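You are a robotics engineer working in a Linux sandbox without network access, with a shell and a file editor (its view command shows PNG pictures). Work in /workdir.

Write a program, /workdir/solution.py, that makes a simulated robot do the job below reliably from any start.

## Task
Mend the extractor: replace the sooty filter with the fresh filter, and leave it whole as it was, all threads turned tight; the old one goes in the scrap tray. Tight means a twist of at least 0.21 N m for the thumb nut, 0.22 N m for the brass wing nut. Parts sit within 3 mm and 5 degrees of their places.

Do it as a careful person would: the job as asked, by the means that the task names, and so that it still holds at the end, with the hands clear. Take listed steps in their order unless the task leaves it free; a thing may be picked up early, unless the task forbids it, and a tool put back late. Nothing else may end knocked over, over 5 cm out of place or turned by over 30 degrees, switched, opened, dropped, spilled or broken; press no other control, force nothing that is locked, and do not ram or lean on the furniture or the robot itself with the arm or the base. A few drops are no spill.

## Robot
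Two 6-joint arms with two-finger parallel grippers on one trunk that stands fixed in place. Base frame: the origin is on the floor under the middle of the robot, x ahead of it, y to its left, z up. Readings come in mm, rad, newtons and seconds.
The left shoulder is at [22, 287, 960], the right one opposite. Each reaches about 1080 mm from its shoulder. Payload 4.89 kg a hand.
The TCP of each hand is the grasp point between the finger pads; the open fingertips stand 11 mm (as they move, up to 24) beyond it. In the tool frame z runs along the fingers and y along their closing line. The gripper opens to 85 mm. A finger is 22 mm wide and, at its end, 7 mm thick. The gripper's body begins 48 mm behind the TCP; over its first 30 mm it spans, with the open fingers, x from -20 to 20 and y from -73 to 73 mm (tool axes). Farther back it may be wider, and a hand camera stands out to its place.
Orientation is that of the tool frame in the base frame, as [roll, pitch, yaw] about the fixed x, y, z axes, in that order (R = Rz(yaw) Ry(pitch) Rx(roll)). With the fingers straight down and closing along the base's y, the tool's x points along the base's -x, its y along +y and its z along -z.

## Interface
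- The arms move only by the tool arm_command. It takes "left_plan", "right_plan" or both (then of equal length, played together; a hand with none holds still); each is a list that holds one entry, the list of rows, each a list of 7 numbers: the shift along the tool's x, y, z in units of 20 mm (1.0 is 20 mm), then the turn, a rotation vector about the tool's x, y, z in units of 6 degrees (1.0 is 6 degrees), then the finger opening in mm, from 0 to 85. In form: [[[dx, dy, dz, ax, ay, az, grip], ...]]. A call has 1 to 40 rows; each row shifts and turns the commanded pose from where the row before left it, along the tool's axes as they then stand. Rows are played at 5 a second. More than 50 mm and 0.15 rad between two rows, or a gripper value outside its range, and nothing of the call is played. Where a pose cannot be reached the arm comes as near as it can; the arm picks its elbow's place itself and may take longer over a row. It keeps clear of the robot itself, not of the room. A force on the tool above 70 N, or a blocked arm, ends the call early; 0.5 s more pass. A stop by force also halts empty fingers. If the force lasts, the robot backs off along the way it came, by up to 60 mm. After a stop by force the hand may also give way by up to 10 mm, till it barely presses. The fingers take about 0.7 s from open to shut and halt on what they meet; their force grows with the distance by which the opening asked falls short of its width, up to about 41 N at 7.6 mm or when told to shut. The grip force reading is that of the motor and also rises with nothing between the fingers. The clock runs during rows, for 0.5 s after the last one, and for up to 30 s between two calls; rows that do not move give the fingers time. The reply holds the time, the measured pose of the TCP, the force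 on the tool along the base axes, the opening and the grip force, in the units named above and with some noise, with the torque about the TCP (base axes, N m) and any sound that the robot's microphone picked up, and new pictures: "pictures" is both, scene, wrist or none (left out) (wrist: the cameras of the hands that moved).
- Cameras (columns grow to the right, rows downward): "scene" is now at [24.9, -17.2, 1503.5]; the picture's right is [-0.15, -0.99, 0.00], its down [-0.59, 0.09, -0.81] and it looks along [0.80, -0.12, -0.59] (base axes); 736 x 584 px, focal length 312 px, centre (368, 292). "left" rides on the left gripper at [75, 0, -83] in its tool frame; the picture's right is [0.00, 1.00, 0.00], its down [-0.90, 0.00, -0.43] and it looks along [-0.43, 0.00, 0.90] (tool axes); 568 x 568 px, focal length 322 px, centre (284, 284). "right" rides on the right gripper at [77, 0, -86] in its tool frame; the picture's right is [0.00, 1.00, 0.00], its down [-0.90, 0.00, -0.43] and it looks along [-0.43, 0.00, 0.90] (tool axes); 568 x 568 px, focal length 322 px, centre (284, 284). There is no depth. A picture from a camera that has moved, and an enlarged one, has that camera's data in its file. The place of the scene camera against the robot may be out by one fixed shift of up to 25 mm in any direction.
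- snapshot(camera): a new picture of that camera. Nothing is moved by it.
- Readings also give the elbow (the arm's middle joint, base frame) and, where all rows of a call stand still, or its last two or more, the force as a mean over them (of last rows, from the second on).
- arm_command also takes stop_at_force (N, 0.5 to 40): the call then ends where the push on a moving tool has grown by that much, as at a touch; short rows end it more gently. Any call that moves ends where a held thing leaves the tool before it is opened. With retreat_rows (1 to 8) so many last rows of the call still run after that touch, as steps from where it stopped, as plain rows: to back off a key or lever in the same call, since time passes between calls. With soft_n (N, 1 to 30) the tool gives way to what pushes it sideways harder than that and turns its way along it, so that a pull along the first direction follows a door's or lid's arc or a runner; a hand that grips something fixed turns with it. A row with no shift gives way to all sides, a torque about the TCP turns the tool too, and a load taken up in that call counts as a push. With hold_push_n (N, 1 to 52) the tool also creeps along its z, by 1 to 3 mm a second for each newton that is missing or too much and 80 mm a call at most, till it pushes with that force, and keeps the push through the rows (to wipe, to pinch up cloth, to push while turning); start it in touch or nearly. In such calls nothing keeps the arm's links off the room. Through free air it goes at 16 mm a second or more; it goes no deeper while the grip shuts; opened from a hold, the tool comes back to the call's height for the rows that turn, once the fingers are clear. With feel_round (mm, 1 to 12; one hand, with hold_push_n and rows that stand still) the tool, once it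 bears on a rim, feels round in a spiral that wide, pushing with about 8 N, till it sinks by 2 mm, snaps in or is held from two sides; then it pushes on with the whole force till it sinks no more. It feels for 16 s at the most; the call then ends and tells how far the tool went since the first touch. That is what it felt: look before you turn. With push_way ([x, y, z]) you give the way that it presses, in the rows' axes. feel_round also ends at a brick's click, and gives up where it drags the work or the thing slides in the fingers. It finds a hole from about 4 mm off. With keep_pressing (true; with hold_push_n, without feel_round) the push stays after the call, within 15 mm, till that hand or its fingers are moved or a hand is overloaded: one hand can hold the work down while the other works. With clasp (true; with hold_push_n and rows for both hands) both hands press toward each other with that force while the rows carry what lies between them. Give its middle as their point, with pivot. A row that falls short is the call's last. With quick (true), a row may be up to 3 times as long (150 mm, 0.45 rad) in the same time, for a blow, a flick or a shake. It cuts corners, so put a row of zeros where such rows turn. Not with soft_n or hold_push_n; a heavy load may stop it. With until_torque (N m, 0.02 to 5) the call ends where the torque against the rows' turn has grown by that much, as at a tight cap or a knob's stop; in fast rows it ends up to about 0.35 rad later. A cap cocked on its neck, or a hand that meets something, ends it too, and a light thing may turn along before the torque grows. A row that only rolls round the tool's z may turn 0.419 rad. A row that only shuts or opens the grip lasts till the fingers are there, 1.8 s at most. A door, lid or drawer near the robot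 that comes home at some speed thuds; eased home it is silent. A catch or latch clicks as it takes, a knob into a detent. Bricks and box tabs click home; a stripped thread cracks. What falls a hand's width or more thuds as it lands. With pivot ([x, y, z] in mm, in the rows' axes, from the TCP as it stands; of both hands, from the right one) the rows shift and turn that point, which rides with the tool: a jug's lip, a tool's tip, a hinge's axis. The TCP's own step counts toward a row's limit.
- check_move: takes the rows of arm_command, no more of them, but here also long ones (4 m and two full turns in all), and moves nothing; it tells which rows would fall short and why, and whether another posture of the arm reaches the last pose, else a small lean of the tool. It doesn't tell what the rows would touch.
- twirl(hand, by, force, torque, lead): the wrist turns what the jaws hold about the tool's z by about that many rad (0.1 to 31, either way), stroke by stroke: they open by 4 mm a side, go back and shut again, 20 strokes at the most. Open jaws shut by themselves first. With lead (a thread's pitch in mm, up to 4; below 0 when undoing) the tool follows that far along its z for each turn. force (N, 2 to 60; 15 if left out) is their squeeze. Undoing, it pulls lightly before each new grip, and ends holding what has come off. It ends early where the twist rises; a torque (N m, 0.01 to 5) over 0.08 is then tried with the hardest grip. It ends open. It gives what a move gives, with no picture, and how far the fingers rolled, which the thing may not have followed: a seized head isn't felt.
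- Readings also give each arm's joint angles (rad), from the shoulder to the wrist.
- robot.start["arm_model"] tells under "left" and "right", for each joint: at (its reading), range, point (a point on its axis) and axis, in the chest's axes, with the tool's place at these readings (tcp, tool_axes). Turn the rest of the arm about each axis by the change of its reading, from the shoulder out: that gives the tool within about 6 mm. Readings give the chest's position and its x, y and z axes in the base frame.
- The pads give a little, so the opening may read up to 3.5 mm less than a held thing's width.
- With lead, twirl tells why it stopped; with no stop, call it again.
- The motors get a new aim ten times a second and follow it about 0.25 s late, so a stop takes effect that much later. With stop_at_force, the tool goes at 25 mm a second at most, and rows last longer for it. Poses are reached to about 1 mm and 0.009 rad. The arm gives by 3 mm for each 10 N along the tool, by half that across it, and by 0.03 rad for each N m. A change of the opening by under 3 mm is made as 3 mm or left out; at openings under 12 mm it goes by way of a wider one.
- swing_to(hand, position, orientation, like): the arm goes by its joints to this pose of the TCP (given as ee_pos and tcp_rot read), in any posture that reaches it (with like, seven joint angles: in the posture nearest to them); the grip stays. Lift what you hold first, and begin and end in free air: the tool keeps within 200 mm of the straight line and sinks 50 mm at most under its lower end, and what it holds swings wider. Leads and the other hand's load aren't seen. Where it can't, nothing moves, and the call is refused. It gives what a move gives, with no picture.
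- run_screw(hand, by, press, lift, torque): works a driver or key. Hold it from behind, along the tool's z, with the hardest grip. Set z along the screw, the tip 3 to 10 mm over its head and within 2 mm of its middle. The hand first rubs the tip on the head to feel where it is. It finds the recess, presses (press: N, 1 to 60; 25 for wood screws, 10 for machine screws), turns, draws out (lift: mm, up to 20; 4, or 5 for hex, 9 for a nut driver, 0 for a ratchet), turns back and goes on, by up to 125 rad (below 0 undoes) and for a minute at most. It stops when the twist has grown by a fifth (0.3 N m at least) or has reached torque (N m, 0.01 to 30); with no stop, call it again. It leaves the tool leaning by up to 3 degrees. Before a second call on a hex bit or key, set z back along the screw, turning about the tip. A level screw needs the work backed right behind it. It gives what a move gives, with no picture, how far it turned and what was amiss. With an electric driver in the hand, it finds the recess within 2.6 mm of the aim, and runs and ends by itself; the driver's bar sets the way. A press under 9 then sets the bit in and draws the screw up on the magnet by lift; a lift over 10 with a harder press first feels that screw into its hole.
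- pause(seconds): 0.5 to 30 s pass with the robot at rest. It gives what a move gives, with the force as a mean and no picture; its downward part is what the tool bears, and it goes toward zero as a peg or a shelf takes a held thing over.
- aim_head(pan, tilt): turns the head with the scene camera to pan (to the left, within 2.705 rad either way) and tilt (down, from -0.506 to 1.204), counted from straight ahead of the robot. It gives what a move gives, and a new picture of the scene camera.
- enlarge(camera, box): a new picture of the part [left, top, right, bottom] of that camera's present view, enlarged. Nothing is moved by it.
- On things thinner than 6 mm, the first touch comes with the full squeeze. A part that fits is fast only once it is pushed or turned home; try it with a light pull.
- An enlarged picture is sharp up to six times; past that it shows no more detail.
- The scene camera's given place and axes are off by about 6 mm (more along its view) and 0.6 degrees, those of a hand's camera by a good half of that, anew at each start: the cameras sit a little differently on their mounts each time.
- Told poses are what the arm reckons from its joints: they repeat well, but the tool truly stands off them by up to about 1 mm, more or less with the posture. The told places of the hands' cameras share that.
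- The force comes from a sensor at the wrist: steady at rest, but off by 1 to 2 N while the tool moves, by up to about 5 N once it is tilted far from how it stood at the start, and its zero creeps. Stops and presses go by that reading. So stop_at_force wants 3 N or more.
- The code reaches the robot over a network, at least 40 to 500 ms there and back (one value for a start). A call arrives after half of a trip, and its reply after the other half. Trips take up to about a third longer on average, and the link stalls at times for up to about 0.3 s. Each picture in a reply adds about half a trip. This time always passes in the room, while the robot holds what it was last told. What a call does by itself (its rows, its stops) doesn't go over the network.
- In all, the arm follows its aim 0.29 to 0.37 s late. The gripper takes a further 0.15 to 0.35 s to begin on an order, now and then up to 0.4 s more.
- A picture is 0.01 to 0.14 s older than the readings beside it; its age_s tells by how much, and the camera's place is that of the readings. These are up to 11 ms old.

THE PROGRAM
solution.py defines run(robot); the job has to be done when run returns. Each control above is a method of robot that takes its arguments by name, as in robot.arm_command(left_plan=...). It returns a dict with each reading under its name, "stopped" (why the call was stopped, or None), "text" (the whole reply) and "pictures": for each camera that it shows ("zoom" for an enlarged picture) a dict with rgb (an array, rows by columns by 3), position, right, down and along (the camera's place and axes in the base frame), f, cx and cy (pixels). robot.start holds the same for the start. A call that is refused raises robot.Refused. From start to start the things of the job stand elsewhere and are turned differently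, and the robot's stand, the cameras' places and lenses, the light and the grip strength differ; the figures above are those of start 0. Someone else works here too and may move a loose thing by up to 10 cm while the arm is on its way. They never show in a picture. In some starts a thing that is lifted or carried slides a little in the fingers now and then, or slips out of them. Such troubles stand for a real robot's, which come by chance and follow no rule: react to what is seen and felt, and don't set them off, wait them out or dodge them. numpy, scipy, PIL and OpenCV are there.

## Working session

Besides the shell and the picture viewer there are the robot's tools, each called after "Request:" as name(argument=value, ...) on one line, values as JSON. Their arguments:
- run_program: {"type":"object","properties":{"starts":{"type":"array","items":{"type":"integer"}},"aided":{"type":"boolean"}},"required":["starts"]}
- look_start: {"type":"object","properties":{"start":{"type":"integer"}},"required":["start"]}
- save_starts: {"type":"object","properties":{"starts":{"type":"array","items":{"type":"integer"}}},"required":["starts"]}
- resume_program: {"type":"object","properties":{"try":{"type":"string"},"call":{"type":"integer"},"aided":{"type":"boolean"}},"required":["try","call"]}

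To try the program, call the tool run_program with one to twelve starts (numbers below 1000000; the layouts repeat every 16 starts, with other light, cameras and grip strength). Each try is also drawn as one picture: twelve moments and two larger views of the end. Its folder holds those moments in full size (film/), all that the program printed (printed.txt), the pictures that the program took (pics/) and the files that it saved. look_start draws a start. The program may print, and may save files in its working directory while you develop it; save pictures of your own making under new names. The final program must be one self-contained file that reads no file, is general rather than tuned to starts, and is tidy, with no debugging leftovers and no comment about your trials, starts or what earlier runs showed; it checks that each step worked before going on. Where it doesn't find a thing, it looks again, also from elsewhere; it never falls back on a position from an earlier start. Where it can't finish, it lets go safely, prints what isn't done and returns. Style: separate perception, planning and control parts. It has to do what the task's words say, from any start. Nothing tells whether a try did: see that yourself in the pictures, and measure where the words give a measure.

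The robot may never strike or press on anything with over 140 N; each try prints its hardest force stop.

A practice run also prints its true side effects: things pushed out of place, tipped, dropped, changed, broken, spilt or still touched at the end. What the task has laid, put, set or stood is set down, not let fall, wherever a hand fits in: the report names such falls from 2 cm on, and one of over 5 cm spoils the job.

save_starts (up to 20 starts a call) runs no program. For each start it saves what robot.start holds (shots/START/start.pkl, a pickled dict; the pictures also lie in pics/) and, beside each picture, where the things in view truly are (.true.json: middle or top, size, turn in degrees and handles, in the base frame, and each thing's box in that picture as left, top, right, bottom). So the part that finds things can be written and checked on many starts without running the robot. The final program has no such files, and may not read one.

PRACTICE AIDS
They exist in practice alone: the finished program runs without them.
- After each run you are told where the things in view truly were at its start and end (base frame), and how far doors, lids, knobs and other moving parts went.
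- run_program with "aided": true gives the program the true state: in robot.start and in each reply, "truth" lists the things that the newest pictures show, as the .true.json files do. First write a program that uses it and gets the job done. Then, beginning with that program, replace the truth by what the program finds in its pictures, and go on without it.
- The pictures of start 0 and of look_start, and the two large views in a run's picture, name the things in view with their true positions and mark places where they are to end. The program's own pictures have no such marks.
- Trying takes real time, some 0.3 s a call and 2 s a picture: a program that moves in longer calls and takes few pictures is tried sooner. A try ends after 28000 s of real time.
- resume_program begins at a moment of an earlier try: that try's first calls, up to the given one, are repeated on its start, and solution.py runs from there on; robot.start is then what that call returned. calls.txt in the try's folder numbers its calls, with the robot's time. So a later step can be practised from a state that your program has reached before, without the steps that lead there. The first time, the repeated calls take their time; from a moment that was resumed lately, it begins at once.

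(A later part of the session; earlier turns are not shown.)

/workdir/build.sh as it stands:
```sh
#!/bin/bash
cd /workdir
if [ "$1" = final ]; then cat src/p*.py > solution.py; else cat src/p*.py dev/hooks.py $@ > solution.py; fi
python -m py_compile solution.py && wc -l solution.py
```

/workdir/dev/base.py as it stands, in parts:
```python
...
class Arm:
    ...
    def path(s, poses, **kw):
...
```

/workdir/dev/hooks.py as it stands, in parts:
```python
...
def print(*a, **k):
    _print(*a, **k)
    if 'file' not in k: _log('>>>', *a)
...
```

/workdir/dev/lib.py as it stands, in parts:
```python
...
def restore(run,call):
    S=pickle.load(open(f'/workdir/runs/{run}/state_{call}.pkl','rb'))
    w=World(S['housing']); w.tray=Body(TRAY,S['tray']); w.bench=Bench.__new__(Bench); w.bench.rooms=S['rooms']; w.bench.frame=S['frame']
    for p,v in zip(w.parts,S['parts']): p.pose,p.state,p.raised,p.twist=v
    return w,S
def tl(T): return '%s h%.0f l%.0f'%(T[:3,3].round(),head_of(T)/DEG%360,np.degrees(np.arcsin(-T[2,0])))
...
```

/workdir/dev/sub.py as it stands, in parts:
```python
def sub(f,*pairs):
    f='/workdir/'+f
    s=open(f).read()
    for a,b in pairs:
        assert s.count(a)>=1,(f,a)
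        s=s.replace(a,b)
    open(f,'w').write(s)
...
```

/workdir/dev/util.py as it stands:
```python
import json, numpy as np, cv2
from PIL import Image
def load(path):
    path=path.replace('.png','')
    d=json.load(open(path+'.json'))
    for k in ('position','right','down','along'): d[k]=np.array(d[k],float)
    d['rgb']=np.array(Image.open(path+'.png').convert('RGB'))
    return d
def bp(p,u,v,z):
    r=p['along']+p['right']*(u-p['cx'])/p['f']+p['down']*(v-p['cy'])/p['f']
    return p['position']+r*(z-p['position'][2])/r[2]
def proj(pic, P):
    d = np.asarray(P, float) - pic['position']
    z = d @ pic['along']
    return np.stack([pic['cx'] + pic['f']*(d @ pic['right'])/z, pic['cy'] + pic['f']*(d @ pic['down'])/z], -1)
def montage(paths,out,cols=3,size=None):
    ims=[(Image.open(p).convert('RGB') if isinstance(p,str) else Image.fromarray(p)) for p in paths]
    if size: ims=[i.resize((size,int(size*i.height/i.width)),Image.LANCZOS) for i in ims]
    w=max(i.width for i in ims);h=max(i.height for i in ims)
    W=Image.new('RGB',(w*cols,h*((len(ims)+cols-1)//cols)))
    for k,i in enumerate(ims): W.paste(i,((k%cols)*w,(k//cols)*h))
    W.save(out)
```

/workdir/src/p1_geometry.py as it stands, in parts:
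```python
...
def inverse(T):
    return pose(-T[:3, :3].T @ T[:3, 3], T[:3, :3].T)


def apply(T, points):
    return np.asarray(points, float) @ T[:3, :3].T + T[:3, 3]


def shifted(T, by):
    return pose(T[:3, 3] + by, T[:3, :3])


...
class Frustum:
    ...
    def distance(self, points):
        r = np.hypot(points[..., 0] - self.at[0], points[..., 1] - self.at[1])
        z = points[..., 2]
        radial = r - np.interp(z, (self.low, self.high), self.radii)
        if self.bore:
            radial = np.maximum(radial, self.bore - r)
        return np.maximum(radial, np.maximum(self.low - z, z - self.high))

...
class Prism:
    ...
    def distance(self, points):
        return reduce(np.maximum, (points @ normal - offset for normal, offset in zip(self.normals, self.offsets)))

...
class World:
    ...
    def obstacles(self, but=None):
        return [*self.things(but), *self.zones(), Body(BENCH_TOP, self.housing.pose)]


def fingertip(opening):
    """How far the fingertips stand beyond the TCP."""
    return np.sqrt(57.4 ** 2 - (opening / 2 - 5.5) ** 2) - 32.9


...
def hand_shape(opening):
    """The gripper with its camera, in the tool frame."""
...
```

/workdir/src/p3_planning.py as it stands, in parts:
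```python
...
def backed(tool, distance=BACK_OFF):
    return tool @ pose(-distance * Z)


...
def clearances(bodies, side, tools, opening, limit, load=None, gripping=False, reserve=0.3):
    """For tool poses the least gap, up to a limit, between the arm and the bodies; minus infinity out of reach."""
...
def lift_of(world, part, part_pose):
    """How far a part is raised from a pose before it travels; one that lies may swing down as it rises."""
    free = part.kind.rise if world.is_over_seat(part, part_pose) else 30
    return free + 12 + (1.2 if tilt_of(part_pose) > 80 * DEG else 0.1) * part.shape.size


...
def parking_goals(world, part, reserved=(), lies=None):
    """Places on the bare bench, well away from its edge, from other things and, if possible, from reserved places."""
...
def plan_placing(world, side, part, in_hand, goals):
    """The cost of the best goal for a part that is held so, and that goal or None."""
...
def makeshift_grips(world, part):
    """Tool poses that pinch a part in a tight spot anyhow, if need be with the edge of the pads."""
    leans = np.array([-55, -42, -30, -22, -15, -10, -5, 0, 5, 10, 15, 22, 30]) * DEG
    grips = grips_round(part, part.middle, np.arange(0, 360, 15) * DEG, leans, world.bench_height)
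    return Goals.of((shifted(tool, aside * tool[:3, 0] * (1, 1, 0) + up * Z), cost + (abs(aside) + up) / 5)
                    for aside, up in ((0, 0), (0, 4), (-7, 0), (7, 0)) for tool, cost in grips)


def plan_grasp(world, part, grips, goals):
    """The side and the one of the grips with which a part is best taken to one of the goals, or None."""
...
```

```bash
cd /workdir; cat > /tmp/t1.py <<'EOF'
import sys; sys.path.insert(0,'/workdir/dev')
from lib import *
import time
w,S=restore('047_start308',9)
nut=w.wing_nuts[0]; nut.state='fallen'
side='right'
g=makeshift_grips(w,nut)
goals=parking_goals(w,nut)
print(len(goals.poses))
c=clearances([nut,*w.obstacles(but=nut)], side, g.poses, nut.opening, 4, gripping=True)
for T in g.poses[c>=4]:
    lift=lift_of(w,nut,nut.pose)
    bodies=w.obstacles(but=nut)
    a=clearances(bodies,side,np.array([backed(T,d) for d in (0,25,50)]),nut.opening,12,gripping=True)
    b=[clearances(bodies,side,np.array([shifted(T,lift*s*Z) for s in (0,.5,1)]),wd,12,gripping=True)[0] for wd in (36,25,16)]
    print(tl(T),a,np.array(b),plan_placing(w,side,nut,inverse(T)@nut.pose,goals)[0], 'tip',apply(inverse(w.housing.pose)@T,(0,0,fingertip(36))))
    P=apply(T,hand_shape(36).skin)
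    for bd in bodies:
        d=bd.distance(P)
        if d.min()<1: print('   ',getattr(bd,'name','body'),d.min(),apply(inverse(w.housing.pose),P[d.argmin()]))
EOF
python /tmp/t1.py
```

```text
2520
[ 824.  -19. 1004.] h105 l-55 [ 8.44 12.   12.  ] [-1.38 -4.64 -5.93] 6.197943462400431 tip [60.62 11.99 90.1 ]
    cowl -0.22920564993637527 [ 53.73 -13.35  81.09]
[ 824.  -19. 1008.] h105 l-55 [ 8.44 12.   12.  ] [3.42 8.2  4.98] 6.197943462400431 tip [60.62 11.99 94.1 ]
    cowl 0.5699813905962969 [ 42.7   -7.21 103.11]
[ 825.  -23. 1004.] h105 l-55 [12. 12. 12.] [-1.38 -4.64 -5.93] 6.196612125306967 tip [64.13 10.04 90.1 ]
    cowl -0.22920564993637527 [ 57.23 -15.31  81.09]
[ 825.  -22. 1006.] h105 l-42 [12. 12. 12.] [-1.38 -5.61 -7.27] 6.189801241691274 tip [66.35  8.81 88.45]
    cowl -0.22920564993637527 [ 61.08 -17.45  81.09]
[ 824.  -20. 1007.] h285 l22 [ 8.51 12.   12.  ] [-1.38 -6.66 -8.74] 6.051029337683232 tip [69.79  6.89 85.21]
    cowl -0.22920564993637527 [ 69.94 -13.8   81.09]
[ 824.  -21. 1007.] h285 l30 [12. 12. 12.] [-1.38 -6.31 -8.25] 6.051242931980745 tip [68.43  7.65 86.59]
    cowl -0.22920564993637527 [ 67.99 -12.71  81.09]
```

```bash
cd /workdir; python - <<'EOF'
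import sys; sys.path.insert(0,'dev')
from sub import sub
sub('src/p3_planning.py',
("""                    for aside, up in ((0, 0), (0, 4), (-7, 0), (7, 0)) for tool, cost in grips)
""","""                    for aside, up in itertools.product((0, -3, 3, -7, 7), (0, 3)) for tool, cost in grips)
"""))
EOF
cat > /tmp/t1.py <<'EOF'
import sys; sys.path.insert(0,'/workdir/dev')
from lib import *
import time
for call in (9,13,17,21,25,29,33,37,41):
    w,S=restore('047_start308',call)
    nut=w.wing_nuts[0]; nut.state='fallen'
    t=time.time()
    p=plan_grasp(w,nut,makeshift_grips(w,nut),parking_goals(w,nut))
    print(p and (p[0],tl(p[1])),time.time()-t)
EOF
python /tmp/t1.py; python dev/mkresume.py 046_start308 712 11; ./build.sh /tmp/resume.py
```

```text
('right', '[ 823.  -18. 1010.] h285 l30') 2.1720025539398193
('right', '[ 823.  -18. 1010.] h285 l30') 1.9809505939483643
('right', '[ 823.  -18. 1010.] h285 l30') 1.9273550510406494
('right', '[ 823.  -17. 1010.] h285 l30') 2.0643880367279053
('right', '[ 823.  -18. 1010.] h285 l30') 2.06170916557312
('right', '[ 823.  -18. 1010.] h285 l30') 1.8386731147766113
('right', '[ 823.  -18. 1010.] h285 l30') 1.5108089447021484
('right', '[ 823.  -17. 1010.] h285 l30') 1.4262003898620605
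('right', '[ 823.  -17. 1010.] h285 l30') 1.7319023609161377
2051 solution.py
```

Request:
resume_program(try="046_start308", call=712)

```text
start 308: the program ran to its end; ended at 2400 s after 245 calls; force stops 0; side effects: none; picture: runs/048_start308/film.png
truly, at the start (base frame, mm): fresh filter middle [680.0, -147.0, 942.0], turned 133.0 degrees; intake cowl middle [769.0, 33.0, 1062.0], turned -45.0 degrees; brass wing nut middle [710.0, 92.0, 990.0], turned -45.0 degrees; brass wing nut middle [827.0, -26.0, 990.0], turned -45.0 degrees; fume scrap top [617.0, 185.0, 904.0], turned -45.0 degrees
truly, at the end (base frame, mm): intake cowl middle [767.0, 32.0, 1062.0], turned -46.0 degrees; brass wing nut middle [710.0, 91.0, 990.0], turned -38.0 degrees; brass wing nut middle [825.0, -29.0, 990.0], turned -79.0 degrees; sooty filter middle [618.0, 186.0, 946.0], turned -49.0 degrees; fume scrap top [617.0, 185.0, 904.0], turned -45.0 degrees
truly, parts that move: left workbench drawer slides from 0 (shut) to 415 (open) mm: 0 at the start, 0 to 0 on the way, 0 at the end
Trying again: no hand could take the right wing nut straight to its place.
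Trying again: no hand could take the right wing nut straight to its place.
The right wing nut is tight: it bore 0.39 N m.
The filter is replaced and the extractor is closed.
END real 559 pics 62
```

```bash
cd /workdir; cut -c1-170 runs/048_start308/log.txt | grep -v "look_at_wings\|stroke" | head -70
```

```text
1730.7 #7    look_at_seat<locate brass wing nut p4 sup 0.31 [820.2 -29.3 995.1] y-104 t2 no truth
1730.7 #9 LOCATED right wing nut fallen p6 [814.9 -22.1 994.3] y-130 t123 ab [64. -7. 88.] none 0.30 0.38 0.38 0.39 0.80 0.37
1730.7 #9 === tighten right wing nut real 47
1768.1 #10 travel right [ 816.3  -47.6 1054.2] h285 l30 off 0.7
1768.1 #11    look_at<confirm brass wing nut p7 sup 0.81 [814.6 -22.9 994.4] y-130 t123 no truth
1772.5 #14    look_at<approach brass wing nut p8 sup 0.83 [814.7 -22.9 993.8] y-130 t123 no truth
1779.4 #18    sighting<look_at_load brass wing nut p9 sup 0.34 [ 818.6  -22.6 1044.9] y-127 t122 no truth
1779.4 #18    sighting<look_at_load brass wing nut p9 sup 0.35 [ 814.4  -18.4 1040.1] y-147 t106 no truth
1779.4 #18    sighting<look_at_load brass wing nut p9 sup 0.36 [ 810.6  -21.2 1041. ] y-169 t107 no truth
1786.8 #19 travel right [624.3 -53.3 996.8] h189 l30 off 1.5
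1786.8 #20    sighting<look_at_load brass wing nut p10 sup 0.42 [623.1 -59.9 980. ] y137 t123 no truth
1786.8 #20    sighting<look_at_load brass wing nut p10 sup 0.41 [626.  -56.9 978.6] y117 t122 no truth
1786.8 #20    sighting<look_at_load brass wing nut p10 sup 0.43 [625.6 -56.6 979. ] y106 t121 no truth
1795.0 #23 lower -> -0.4 lat [0.1 0.5] w 11.2
1799.0 #27 LOCATED right wing nut fallen p12 [634.2 -57.5 908.9] y-154 t91 ab [ -36. -154.    8.] none 0.33 0.40 0.49 0.88 0.36 0.40
1799.0 #27 >>> Trying again: no hand could take the right wing nut straight to its place.
1820.4 #30 travel right [ 350. -450. 1260.] h180 l-0 off 1.7
1827.8 #31 travel left [632.6 -42.6 975.1] h96 l-0 off 1.0
1827.8 #32    look_at<confirm brass wing nut p13 sup 0.84 [633.  -57.2 907.8] y-154 t89 no truth
1832.4 #35    look_at<approach brass wing nut p14 sup 0.84 [633.1 -57.6 908.2] y-154 t89 no truth
1839.8 #39    sighting<look_at_load brass wing nut p15 sup 0.38 [631.8 -62.3 974.6] y-151 t89 no truth
1839.8 #39    sighting<look_at_load brass wing nut p15 sup 0.45 [630.4 -58.3 983.2] y-160 t97 no truth
1839.8 #39    sighting<look_at_load brass wing nut p15 sup 0.48 [635.3 -57.6 983.7] y-153 t96 no truth
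1846.5 #40 travel left [488.4  54.9 966.2] h104 l-63 off 0.4
1846.5 #41    sighting<look_at_load brass wing nut p16 sup 0.45 [488.7  53.7 946.5] y-147 t37 no truth
1846.5 #41    sighting<look_at_load brass wing nut p16 sup 0.38 [486.8  55.2 941.9] y-163 t34 no truth
1846.5 #41    sighting<look_at_load brass wing nut p16 sup 0.49 [485.4  55.9 940.7] y172 t33 no truth
1854.3 #44 lower -> -2.4 lat [ 0.4 -0. ] w 15.6
1858.3 #48 LOCATED right wing nut loose p18 [493.5  50.5 898.8] y-57 t0 ab [-203. -186.    9.] none 0.80 0.28 0.31 0.30 0.28 0.36
1858.3 #48 >>> Trying again: no hand could take the right wing nut straight to its place.
1910.2 #51 travel left [ 350.  450. 1260.] h180 l-0 off 2.0
1918.2 #52 travel right [481.8  80.5 971.8] h291 l-30 off 0.9
1918.2 #53    look_at<confirm brass wing nut p19 sup 0.86 [493.8  54.  898.4] y-56 t0 no truth
1922.9 #56    look_at<approach brass wing nut p20 sup 0.82 [493.9  53.7 898.9] y-57 t0 no truth
1942.0 #61 travel right [ 828.1  -32.4 1038. ] h107 l-30 off 0.9
1942.0 #62    sighting<look_at_load brass wing nut p21 sup 0.50 [ 825.3  -24.4 1010.3] y121 t0 no truth
1942.0 #62    sighting<look_at_load brass wing nut p21 sup 0.84 [ 825.3  -24.4 1010.3] y129 t1 no truth
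1942.0 #62    sighting<look_at_load brass wing nut p21 sup 0.83 [ 825.2  -24.3 1010.4] y129 t1 no truth
1945.0 #64    look_at<put_on extractor housing p22 sup 0.89 [767.4  30.  899.5] y-46 t0 no truth
1950.3 #67 lower -> 11.8 lat [ 0.3 -0.5] w 15.6
1953.5 #68   press [ 0.3 -0.2 -5.5] [ 3.7 -1.1  7.5]
1953.5 #68 FEEL moved [ 0.3 -0.2 -5.5] w 16.0
1957.9 #71    look_at<release brass wing nut p23 sup 0.85 [825.5 -29.1 986.5] y119 t0 no truth
1961.4 #72 travel right [ 817.5  -86.3 1033.1] h82 l-63 off 0.7
1961.4 #73    look_at<confirm brass wing nut p24 sup 0.83 [825.1 -28.5 985.7] y119 t0 no truth
1966.3 #76    look_at<approach brass wing nut p25 sup 0.80 [825.3 -28.7 986.2] y119 t0 no truth
1968.3 #77 window right start 112 W 60 [ 823.7  -41.9 1009.7] h82 l-63
2373.0 #229     nips 0:14 4:26 8:21 12:31 16:25 20:23 24:25 28:21 28:19 -> 0.27
2387.5 #241     nips 0:19 4:23 8:20 12:23 16:31 20:31 24:32 28:37 32:48 -> 0.39
2392.4 #244 >>> The right wing nut is tight: it bore 0.39 N m.
2392.4 #244 >>> The filter is replaced and the extractor is closed.
2399.8 #245 travel right [ 350. -450. 1260.] h180 l-0 off 2.2
2399.8 #245 >>> END real 559 pics 62
```

```bash
cd /workdir; cp -r src src_048; ./build.sh final; awk 'length>120{print FILENAME": "FNR}' solution.py; python -m pyflakes solution.py 2>/dev/null || echo "no pyflakes"; python - <<'EOF'
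import ast,re,collections
s=open('/workdir/solution.py').read()
t=ast.parse(s)
names=collections.Counter(re.findall(r'[A-Za-z_][A-Za-z_0-9]*',s))
for n in ast.walk(t):
    if isinstance(n,(ast.FunctionDef,ast.ClassDef)) and names[n.name]<2: print('unused',n.name)
for n in t.body:
    if isinstance(n,ast.Assign):
        for x in ast.walk(n.targets[0]):
            if isinstance(x,ast.Name) and names[x.id]<2: print('unused',x.id)
    if isinstance(n,(ast.Import,ast.ImportFrom)):
        for a in n.names:
            if names[(a.asname or a.name)]<2: print('unused import',a.name)
EOF
cd dev; (OMP_NUM_THREADS=1 timeout 550 python mock.py "range(8)" > /tmp/m1.txt 2>&1 &) ; OMP_NUM_THREADS=1 timeout 550 python mock.py "range(8,16)" > /tmp/m2.txt 2>&1; sleep 5; tail -n 30 /tmp/m1.txt /tmp/m2.txt | cut -c1-200
```

```text
1942 solution.py
no pyflakes
==> /tmp/m1.txt <==
0 (698, -38) |p:rig U(r W104 l15) r h185 l15 [ 200 -180] |p:lef U(l W114 l15) l h155 l15 [ -80 -140] |p:cow r h195 l22 [-200 -180] |p:thu U(r W180 l-0) r h185 l-0 [ 300 -180] |p:lid r h195 l-0 [220 -8
1 (698, 33) |p:rig U(r W92 l15) r h185 l15 [ 220 -200] |p:lef U(l W114 l15) l h155 l15 [ -40 -140] |p:cow l h165 l22 [-200 -180] |p:thu U(l W180 l-0) l h155 l-0 [ -40 -200] |p:lid r h180 l8 [ 300 -140
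2 (627, 33) |p:rig U(r W110 l15) r h185 l15 [ 260 -160] |p:lef U(l W114 l15) l h155 l15 [ -20 -140] |p:cow l h150 l15 [-180 -180] |p:thu U(r W180 l-0) r h185 l-0 [200 -80] |p:lid r h180 l-0 [ 320 -220
3 (769, 33) |p:rig U(r W58 l-63) r h125 l-63 [  60 -200] |p:lef U(l W114 l15) l h155 l15 [  20 -140] |p:cow l h165 l30 [-160 -180] |p:thu U(l W180 l8) l h155 l8 [   0 -200] |p:lid r h180 l15 [ 280 -18
4 (769, 33) |p:rig U(r W56 l-55) r h95 l-55 [ 240 -200] |p:lef U(l W114 l15) l h155 l15 [ -40 -140] |p:cow l h165 l30 [-200 -180] |p:thu U(l W180 l8) l h155 l8 [ -40 -200] |p:lid r h180 l15 [ 300 -140
5 (698, -38) |p:rig U(r W104 l15) r h215 l15 [-200 -160] |p:lef U(l W114 l15) l h155 l15 [  60 -220] |p:cow r h195 l22 [ 240 -180] |p:thu U(r W180 l-0) r h185 l-0 [220 -80] |p:lid l h150 l8 [-140 -140
6 (698, -38) |p:rig U(r W104 l15) r h185 l15 [ 220 -180] |p:lef U(l W114 l15) l h155 l15 [ -40 -140] |p:cow r h195 l22 [-200 -180] |p:thu U(r W180 l-0) r h185 l-0 [ 300 -180] |p:lid r h195 l-0 [ -60 -
7 (769, 104) |p:rig U(r W56 l-63) r h95 l-63 [ 220 -200] |p:lef U(l W114 l15) l h155 l15 [   0 -200] |p:cow l h165 l22 [-180 -180] |p:thu U(l W180 l-0) l h185 l-0 [ -40 -140] |p:lid r h180 l30 [ 280 -

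==> /tmp/m2.txt <==
8 (698, -38) |p:rig U(r W104 l15) r h185 l15 [  40 -140] |p:lef U(l W114 l15) l h125 l15 [  20 -200] |p:cow r h195 l22 [-160 -180] |p:thu U(r W180 l-0) r h185 l-0 [ 320 -200] |p:lid r h195 l-0 [ -20 -
9 (627, 33) |p:rig U(r W110 l15) r h185 l15 [ 140 -160] |p:lef U(l W114 l15) l h155 l15 [-240 -140] |p:cow l h150 l15 [ -60 -180] |p:thu U(r W180 l-0) r h185 l-0 [ 240 -160] |p:lid r h210 l-0 [  80 -1
10 (663, -2) |p:rig U(r W106 l15) r h215 l15 [-160 -160] |p:lef U(l W114 l15) l h155 l15 [-240 -140] |p:cow r h210 l22 [ 240 -180] |p:thu U(r W180 l-0) r h215 l-0 [ -80 -200] |p:lid l h150 l-0 [-220 -
11 (769, 33) |p:rig U(r W58 l-63) r h125 l-63 [ 100 -200] |p:lef U(l W114 l15) l h155 l15 [  60 -140] |p:cow l h165 l30 [-120 -180] |p:thu U(l W180 l8) l h155 l8 [  40 -200] |p:lid r h180 l15 [ 280 -1
12 (698, -38) |p:rig U(r W104 l15) r h185 l15 [ 140 -160] |p:lef U(l W114 l15) l h155 l15 [-240 -140] |p:cow r h195 l22 [ -60 -180] |p:thu U(r W180 l-0) r h185 l-0 [ 240 -160] |p:lid r h195 l-0 [  80 
13 (627, -38) |p:rig U(r W114 l-30) r h185 l-30 [ 100 -200] |p:lef U(l W114 l15) l h155 l15 [  60 -140] |p:cow r h210 l8 [-120 -180] |p:thu U(l W180 l-0) l h125 l-0 [  40 -200] |p:lid r h180 l-0 [ 280
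14 (733, 68) |p:rig U(r W64 l-63) r h305 l-63 [-200 -160] |p:lef U(l W114 l15) l h155 l15 [ 180 -200] |p:cow l h165 l22 [ -20 -180] |p:thu U(l W180 l-0) l h155 l-0 [-140 -140] |p:lid r h180 l15 [ 280 
15 (698, 33) |p:rig U(r W92 l15) r h215 l15 [-140 -160] |p:lef U(l W114 l15) l h155 l15 [-240 -160] |p:cow r h210 l30 [ 240 -180] |p:thu U(l W180 l-0) l h155 l-0 [-200 -200] |p:lid l h135 l-0 [ -80 -2
```

```bash
cd /workdir; cat src/p2_perception.py
```

```text
# =============================================================================
# Perception
# =============================================================================

class View:
    """A picture with its camera, and the hand that may hide things in it."""

    def __init__(self, picture, camera=None, hand=None):
        self.rgb = np.asarray(picture['rgb'])
        self.camera = camera_of(picture) if camera is None else camera
        self.focal, self.centre = picture['f'], np.array([picture['cx'], picture['cy']], float)
        self.extent = np.array(self.rgb.shape[1::-1])
        self.hand = hand

    @property
    def eye(self):
        return self.camera[:3, 3]

    def project(self, points):
        """Pixel coordinates, and the size of a pixel at each point."""
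        local = apply(inverse(self.camera), points)
        depth = np.maximum(local[..., 2:], 1.0)
        return self.centre + self.focal * local[..., :2] / depth, depth[..., 0] / self.focal

    def shows(self, pixels, border=3):
        return np.all((pixels > border) & (pixels < self.extent - border), -1)

    def blocks(self, points, others, depth):
        """Which points lie deeper than so much within the hand or other things."""
        found = np.zeros(points.shape[:-1], bool)
        for body in filter(None, (*others, self.hand)):
            found |= body.distance(points) < -depth
        return found

    @cached_property
    def tones(self):
        return cv2.GaussianBlur(np.log(self.rgb.astype(np.float32) + 15), (0, 0), 1.0)

    @cached_property
    def colours(self):
        """For each colour name, how much each pixel is of that colour (0 to 1)."""
        red, green, blue = cv2.split(np.log(cv2.GaussianBlur(self.rgb.astype(np.float32), (0, 0), 1.2) + 4))
        warmth = red - blue
        woody = (warmth > 0.1) & (warmth < 0.55) & (green > np.log(100)) & (red > green)
        wood_warmth, wood_tone = (np.median(warmth[woody]), np.median(green[woody])) if woody.any() else (0.25, 5.2)

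        def above(value, level, width):
            return np.clip((value - level) / width + 0.5, 0, 1)

        found = {'teal': above(green - red, 0.18, 0.12) * above(green - blue, -0.22, 0.1),
                 'red': above(red - green, 0.5, 0.2) * above(blue - green, -0.45, 0.2),
                 'brass': above(green - blue, 0.45, 0.2),
                 'dark': above(wood_tone - green, 0.6, 0.3)}
        plain = (1 - found['teal']) * (1 - found['red']) * (1 - found['brass'])
        found['grey'] = plain * above(wood_warmth - warmth, 0.12, 0.08) * above(green, wood_tone - 1.2, 0.3)
        found['wood'] = plain * (1 - found['dark']) * above(warmth, wood_warmth - 0.12, 0.08)
        found['dark'] = plain * found['dark']
        return found

    def colour_at(self, name, points):
        pixels, _ = self.project(points)
        return pick(self.colours[name], pixels)

    def edge_maps(self, shrink):
        """Edge strength (0 to 1) for eight directions of the normal, in a shrunk picture."""
        size = np.maximum((self.extent / shrink).astype(int), 8)
        small = cv2.resize(self.tones, tuple(size), interpolation=cv2.INTER_AREA)
        gx, gy = (cv2.Sobel(small, cv2.CV_32F, *order) / 8 for order in ((1, 0), (0, 1)))
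        slopes = [np.abs(gx * np.cos(a) + gy * np.sin(a)).max(2) for a in np.arange(8) * np.pi / 8]
        across = [np.maximum(slopes[k] - slopes[(k + 4) % 8], 0) for k in range(8)]
        return np.array([cv2.GaussianBlur(s / (s + 0.04), (0, 0), 0.8) for s in across]), size / self.extent


def camera_of(picture):
    left, _, right = np.linalg.svd(np.column_stack([picture[key] for key in ('right', 'down', 'along')]))
    return pose(picture['position'], left @ right)


def pick(image, pixels, *layer):
    """The image's values at pixels; 0 outside it."""
    columns, rows = np.moveaxis(np.floor(pixels).astype(int), -1, 0)
    height, width = image.shape[-2:]
    inside = (columns >= 0) & (columns < width) & (rows >= 0) & (rows < height)
    return inside * image[(*layer, rows.clip(0, height - 1), columns.clip(0, width - 1))]


SIGHT_STEPS = 0.6 * 1.2 ** np.arange(34)


def outline(body, view, others=()):
    """The contour points of a body that the view can show, and their tangents, in the body's frame."""
    eye = apply(inverse(body.pose), view.eye)
    spacing = np.clip(body.shape.size / 14, 1.2, 4.0)
    points, tangents = map(np.vstack, zip(*(c for solid in body.shape.solids for c in solid.contours(eye, spacing))))
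    rays = (eye - points) / np.linalg.norm(eye - points, axis=1)[:, None]
    keep = view.shows(view.project(apply(body.pose, points))[0]) & (np.abs(np.sum(rays * tangents, 1)) < 0.95)
    points, tangents, rays = points[keep], tangents[keep], rays[keep]
    steps = np.minimum(SIGHT_STEPS, np.linalg.norm(eye - body.shape.middle) - 45)
    sight = points[:, None] + rays[:, None] * steps[:, None]
    seen = body.shape.distance(sight).min(1, initial=1) > -0.1
    seen[seen] = ~view.blocks(apply(body.pose, sight[seen, 4:]), others, 0.1).any(1)
    return points[seen], tangents[seen]


def picture_normals(view, points, tangents):
    pixels, grain = view.project(points)
    way = view.project(points + 0.1 * tangents)[0] - pixels
    return pixels, np.c_[-way[:, 1], way[:, 0]] / np.hypot(*way.T)[:, None], grain


def nearest_edges(view, pixels, normals, reach):
    """For each contour pixel the offset along its normal of the likeliest edge, and that edge's strength."""
    offsets = np.arange(-int(reach.max()) - 3, int(reach.max()) + 4)
    profile, tangents = 0, normals[:, ::-1] * (-1, 1)
    for aside in (-2, 0, 2):
        spots = pixels[:, None] - 0.5 + offsets[:, None] * normals[:, None] + aside * tangents[:, None]
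        profile = profile + cv2.remap(view.tones, spots.astype(np.float32), None, cv2.INTER_LINEAR,
                                      borderMode=cv2.BORDER_REPLICATE) / 3
    slope = np.linalg.norm(profile[:, 2:] - profile[:, :-2], axis=2) / 2
    before, here, after = slope[:, :-2], slope[:, 1:-1], slope[:, 2:]
    spot = offsets[2:-2] + 0.5 * (after - before) / np.maximum(2 * here - before - after, 1e-6)
    strength = np.where((here >= before) & (here > after), here ** 2 / (here ** 2 + 0.025 ** 2), 0)
    best = np.argmax(strength * np.exp(-2 * np.minimum((spot / reach[:, None]) ** 2, 50)), 1)[:, None]
    return np.take_along_axis(spot, best, 1)[:, 0], np.take_along_axis(strength, best, 1)[:, 0]


@dataclass
class Sighting:
    pose: np.ndarray
    support: float


def best_of(sightings):
    return max(sightings, key=lambda sighting: sighting.support, default=Sighting(np.eye(4), 0.0))


def fit(body, view, doubt, others, reach, start):
    """Move a body from a starting pose until its contours lie on a picture's edges.

    `doubt` is the uncertainty of the body's given pose: three shifts and three
    turns about its middle. `reach` is the first search width.
    """
    doubt, shape, T = np.asarray(doubt, float), body.shape, start
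    for round_ in range(9):
        if round_ % 4 == 0:
            points, tangents = outline(Body(shape, T), view, others)
        if len(points) < 8:
            return Sighting(T, 0.0)
        world, middle = apply(T, points), apply(T, shape.middle)
        pixels, normals, grain = picture_normals(view, world, tangents @ T[:3, :3].T)
        noise = np.hypot(max(0.15, shape.size / 250), 0.5 * grain)
        width = np.maximum(reach * 0.65 ** round_, 3 * noise)
        offset, strength = nearest_edges(view, pixels, normals, width / grain)
        miss = offset * grain
        across = np.column_stack([np.sum((view.project(world + 0.1 * axis)[0] - pixels) * normals, 1)
                                  for axis in (X, Y, Z)]) * grain[:, None] / 0.1
        agreement = strength * np.maximum(1 - (miss / width) ** 2, 0) ** 2
        J = np.c_[across, np.cross(world - middle, across)] * doubt
        weight = agreement / noise ** 2 * min(1, 30 / len(points))
        drift = np.r_[middle - body.middle, Rotation.from_matrix(T[:3, :3] @ body.pose[:3, :3].T).as_rotvec()]
        step = doubt * np.linalg.solve(J.T @ (J * weight[:, None]) + np.eye(6),
                                       J.T @ (weight * miss) - drift / np.where(doubt > 0, doubt, np.inf))
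        T = pose(middle + step[:3], turn(step[3:], 1)) @ shifted(T, -middle)
    return Sighting(T, agreement.mean())


def disc(radius, spacing):
    ticks = np.arange(-int(radius / spacing), int(radius / spacing) + 1) * spacing
    xs, ys = np.meshgrid(ticks, ticks)
    inside = np.hypot(xs, ys) <= radius
    return np.c_[xs[inside], ys[inside], 0 * xs[inside]]


def peaks(scores, places, apart, count):
    """Indices of the best scores whose places lie apart."""
    scores, found = scores.copy(), []
    while len(found) < count and scores.max(initial=-np.inf) > -np.inf:
        found.append(int(np.argmax(scores)))
        scores[np.linalg.norm(places - places[found[-1]], axis=1) < apart] = -np.inf
    return found


def colour_spots(body, view, radius, count):
    """Poses within a radius, not behind the hand, at which the view has the body's colour and less of it all round."""
    shifts = disc(radius, max(body.shape.size / 8, radius / 60))
    core = apply(body.pose, body.shape.core)
    ring = body.middle + Frustum(0, 1, 1).ring(1.3 * body.shape.size, 0, body.shape.size / 3)[0] @ view.camera[:3, :3].T
    inside, around = (view.colour_at(body.shape.colour, points + shifts[:, None]).mean(1) for points in (core, ring))
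    shifts, scores = shifts[inside > 0.4], (inside - 0.6 * around)[inside > 0.4]
    rays = body.middle + shifts - view.eye
    sight = view.eye + np.multiply.outer(np.arange(45, 150, 4), rays / np.linalg.norm(rays, axis=1)[:, None])
    scores[view.blocks(sight, (), 0).any(0)] = -np.inf
    return [shifted(body.pose, shifts[k]) for k in peaks(scores, shifts, body.shape.size * 0.8, count)]


def search(shape, guesses, view, radius, doubt, others=()):
    """The best sighting of a shape within a radius, sideways, of one of the guessed poses."""
    spacing = max(radius / 10, 0.5)
    shifts = disc(radius, spacing)
    maps, scale = view.edge_maps(max(1.0, spacing / view.project(apply(guesses[0], shape.middle))[1] / 1.5))
    starts = []
    for guess in guesses:
        points, tangents = outline(Body(shape, guess), view, others)
        if len(points) < 8:
            continue
        world = apply(guess, points)
        _, normals, _ = picture_normals(view, world, tangents @ guess[:3, :3].T)
        layer = np.round(np.arctan2(normals[:, 1], normals[:, 0]) / (np.pi / 8)).astype(int) % 8
        score = pick(maps, view.project(world + shifts[:, None])[0] * scale, layer).mean(1)
        starts += [(score[k], guess, shifts[k]) for k in peaks(score, shifts, 3 * spacing, 2)]
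    return best_of(fit(Body(shape, guess), view, doubt, others, max(2.0, 2 * spacing), shifted(guess, shift))
                   for _, guess, shift in sorted(starts, key=lambda start: -start[0])[:3])


SURE = 0.5
STANDING, LYING, ASKEW = (5, 5, 1, 0, 0, 0.1), (5, 5, 1, 0.08, 0.08, 0.1), (5, 5, 5, 0.1, 0.1, 0.1)


class Camera:
    """The scene camera or, with an arm, that hand's camera. `shift` corrects its told place."""

    def __init__(self, robot, arm=None):
        self.robot, self.arm = robot, arm
        self.name = arm.side if arm else 'scene'
        self.lens = robot.start['pictures'][self.name]
        self.mount = inverse(self.carrier) @ camera_of(self.lens)
        self.shift = np.zeros(3)

    @property
    def carrier(self):
        return self.arm.pose if self.arm else np.eye(4)

    def view(self, place=None, radius=None):
        """A new picture; of a place, enlarged as far as the radius around it allows."""
        window = (0, 0, 0, 0)
        if place is not None:
            whole = View(self.lens, self.carrier @ shifted(self.mount, self.shift))
            pixel, grain = whole.project(place)
            half = np.clip(radius / grain, whole.extent.min() / 14, whole.extent.min() / 2)
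            pixel = np.clip(pixel, half, whole.extent - half)
            window = [int(edge) for edge in (*(pixel - half), *(pixel + half))]
        if any(window):
            picture = self.robot.enlarge(camera=self.name, box=window)['pictures']['zoom']
        else:
            picture = self.robot.snapshot(camera=self.name)['pictures'][self.name]
        carrier = camera_of(picture) @ inverse(self.mount)
        hand = Body(hand_shape(round(self.arm.width)), carrier) if self.arm else None
        return View(picture, carrier @ shifted(self.mount, self.shift), hand)

    def aim(self, place):
        """Turn the head towards a place."""
        ray = place - place_of(self.mount)
        reply = self.robot.aim_head(pan=np.arctan2(ray[1], ray[0]), tilt=np.arctan2(-ray[2], np.hypot(*ray[:2])))
        self.mount = camera_of(reply['pictures'][self.name])

    def calibrate(self):
        """Measure a hand camera's place against the open finger pads."""
        self.shift = np.zeros(3)
        view = self.view(apply(self.arm.pose, -8 * Z), 75)
        tool = view.hand.pose
        view.camera, view.hand = inverse(tool) @ view.camera, Body(Shape(view.hand.shape.solids[2:8]), np.eye(4))
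        found = search(OPEN_PADS, [pose(z * Z) for z in np.arange(-16.5, 17, 1.5)], view, 10, (3, 3, 3, 0, 0, 0))
        if found.support > 0.65:
            self.shift = -place_of(found.pose)
        return found.support > 0.65


def turnings(shape, T, most=np.pi):
    """A pose in all the turns about the vertical, up to an angle, that look different."""
    step = 7.5 * DEG if shape.size < 60 else 5 * DEG
    period = 2 * np.pi if abs(T[2, 2]) < 0.9 else step if shape.is_round else np.pi
    angles = wrap(np.arange(round(period / step)) * step, period)
    return [swung(T, apply(T, shape.middle), angle) for angle in angles if abs(angle) <= most]


def look_at(camera, body, others, radius=10):
    """Where a thing is, if it is near its known place."""
    radius = 40 if body.may_roll else radius
    view = camera.view(body.middle, body.shape.size + radius)
    guesses = turnings(body.shape, body.pose, np.pi if body.shape.size < 30 and not body.is_tipped else 11 * DEG)
    found = search(body.shape, guesses, view, radius, STANDING if tilt_of(body.pose) < DEG else LYING, others)
    return found.pose if found.support > SURE else None


def along_sight(view, shape, T, rise):
    """A pose raised along the line of sight."""
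    ray = view.eye - apply(T, shape.middle)
    return shifted(T, rise * ray / ray[2])


def likeliest(sightings, shape, view, others):
    """The sightings, best first, at which a shape would neither stand within other things nor be much hidden."""
    def is_free(T):
        core = apply(T, shape.core) + 2 * Z
        far = np.linalg.norm(view.eye - core.mean(0))
        sight = core + np.multiply.outer(np.arange(0, far - 45, 4) / far, view.eye - core)
        blocked = view.blocks(sight, others, 1.0)
        return not blocked[0].any() and blocked.any(0).mean() < 0.4

    return sorted((found for found in sightings if found.support > SURE / 2 and is_free(found.pose)),
                  key=lambda found: -found.support)


def hunt(camera, body, others, radius, height_doubt=0.0):
    """Where a standing thing is, within a wide radius, and at its known height unless that is in doubt."""
    shape, view = body.shape, camera.view(body.middle, radius + body.shape.size)
    doubt = (15, 15, max(height_doubt / 2, np.linalg.norm(view.eye - body.middle) / 100), 0, 0, 0.1)
    spots = [T for T in colour_spots(body, view, radius, 10)
             if all(other.distance(apply(T, shape.middle)) > 0 for other in others)]
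    rises = sorted({0, -height_doubt, height_doubt})
    rough = [search(shape, [T for rise in rises for T in turnings(shape, along_sight(view, shape, spot, rise))], view,
                    max(20, 0.4 * shape.size), doubt, others) for spot in spots[:8 if shape.size < 60 else 3]]
    for sighting in likeliest(rough, shape, view, others)[:2]:
        view = camera.view(apply(sighting.pose, shape.middle), shape.size + 15)
        found = search(shape, [sighting.pose], view, 8, doubt, others)
        if found.support > SURE:
            return along_sight(view, shape, found.pose, 0 if height_doubt else (body.pose - found.pose)[2, 3])
    return None


def look_at_seat(camera, part, seat, others):
    """How a part sits that has fallen on its pins, be it home or caught on them."""
    heights = np.arange(part.kind.lead, part.kind.rim + 4, 6)
    guesses = [T for height in heights for T in turnings(part.shape, shifted(seat, height * Z))]
    view = camera.view(apply(seat, part.shape.middle), part.shape.size + 30)
    found = search(part.shape, guesses, view, 8, ASKEW, others)
    return found.pose if found.support > SURE + 0.1 else None


def hunt_fallen(camera, part, bench_height, others, radius):
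    """Where and how a part lies that has fallen on the bench, into the tray or on the extractor."""
    def lies(point, rest):
        """The poses in one rest, on whatever bears the part along the line of sight to a point."""
        middle = apply(rest, shape.middle)
        for level in bench_height + np.array([FILTER_HEIGHT, DECK + FLANGE, DECK, TRAY_FLOOR, 0]):
            T = along_sight(view, shape, shifted(rest, point - middle), level + middle[2] - point[2])
            underneath = apply(T, shape.middle) - (middle[2] + 1.5) * Z + disc(4, 4)
            if level == bench_height or any(other.distance(underneath).min() < 1 for other in others):
                return turnings(shape, T)

    shape = part.shape
    rests = [shape.resting(tilt * DEG, roll * DEG) for tilt, roll in ((0, 0), *part.kind.tumble.rests)]
    place = pose((*part.middle[:2], bench_height))
    view = camera.view(place_of(place), radius + shape.size)
    spots = [apply(T, shape.middle)
             for T in colour_spots(Body(shape, place), view, radius, 10 if shape.size < 60 else 4)]
    rough = [search(shape, [T for rest in rests for T in lies(spot, rest)], view, max(12, 0.5 * shape.size),
                    (15, 15, 1, 0, 0, 0.1), others) for spot in spots]
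    for sighting in likeliest(rough, shape, view, others)[:2]:
        point = apply(sighting.pose, shape.middle)
        view = camera.view(point, shape.size + 15)
        close = [search(shape, lies(point, rest), view, 8, LYING if k else STANDING, others)
                 for k, rest in enumerate(rests)]
        close[0].support += 0.05  # in doubt, a part is taken to stand upright
        found = best_of(likeliest(close, shape, view, others))
        if found.support > SURE:
            return found.pose
    return None


def look_at_load(camera, load, most_swing):
    """How a held part sits in the tool frame: as it was taken, or slid, swung and twisted between the pads."""
    def sighting(guesses, drops=(0,)):
        return search(shape, [shifted(T, -drop * Z) for T in guesses for drop in drops], view, 6, doubt)

    shape, view = load.shape, camera.view(apply(camera.arm.pose, load.middle), load.shape.size + 20)
    tool, doubt = view.hand.pose, (3, 3, 3, 0.02, 0.02, 0 if shape.is_round else 0.1)
    swings = [tool @ pose(12 * Z, turn(Y, swing)) @ pose(-12 * Z) @ load.pose
              for swing in np.arange(-most_swing, most_swing + DEG, 4 * DEG)]
    as_taken = sighting([tool @ load.pose])
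    moved = sighting(swings + turnings(shape, tool @ load.pose, 25 * DEG), (-4, 0, 4, 8, 12))
    moved = best_of([moved, sighting(turnings(shape, moved.pose, 25 * DEG))])
    found = moved if moved.support > as_taken.support + 0.05 else as_taken
    return inverse(tool) @ found.pose if found.support > SURE - 0.1 else None


class Bench:
    """A map of the bare bench top around a frame that lies on it."""
    CELL, SPAN = 4.0, 500

    def __init__(self, view, frame):
        self.frame = frame
        xs, ys = np.meshgrid(*[np.arange(-self.SPAN, self.SPAN, self.CELL) + self.CELL / 2] * 2)
        pixels = view.project(apply(frame, np.dstack([xs, ys, 0 * xs])))[0]
        tone = cv2.GaussianBlur(pick(view.tones.mean(2), pixels), (0, 0), 0.9)
        slopes = np.gradient(tone)
        long_edges = np.hypot(median_filter(slopes[0], (1, 41)), median_filter(slopes[1], (41, 1)))
        wood, near = pick(view.colours['wood'], pixels) > 0.5, np.hypot(xs, ys) < 200
        bare = wood & (np.hypot(*slopes) < 0.11) & (tone > np.median(tone[wood & near]) - 0.4)
        _, marks, stats, _ = cv2.connectedComponentsWithStats((~bare).astype(np.uint8))
        bare = (bare | (stats[marks, cv2.CC_STAT_AREA] < 15)) & (long_edges < 0.042)
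        brush = cv2.getStructuringElement(cv2.MORPH_ELLIPSE, (9, 9))
        _, patches = cv2.connectedComponents(cv2.morphologyEx(bare.astype(np.uint8), cv2.MORPH_OPEN, brush))
        top = np.isin(patches, patches[near & (patches > 0)])
        self.rooms = cv2.distanceTransform(top.astype(np.uint8), cv2.DIST_L2, 5) * self.CELL

    def room_at(self, points):
        """The distance from points to the nearest edge or thing."""
        return pick(self.rooms, (apply(inverse(self.frame), points)[..., :2] + self.SPAN) / self.CELL)
```

```bash
cd /workdir; grep -ci "fail\|error\|trouble\|Traceback" /tmp/m1.txt /tmp/m2.txt; for f in /tmp/m1.txt /tmp/m2.txt; do rev $f | cut -c1-90 | rev; done; ./build.sh final; grep -n "open(\|pickle\|truth" solution.py; md5sum solution.py
```

```text
/tmp/m1.txt:0
/tmp/m2.txt:0
1942 solution.py
44207fe5f67fb2580aacd1d72469ffdd  solution.py
bash: rev: command not found
bash: rev: command not found
bash: rev: command not found
bash: rev: command not found
```

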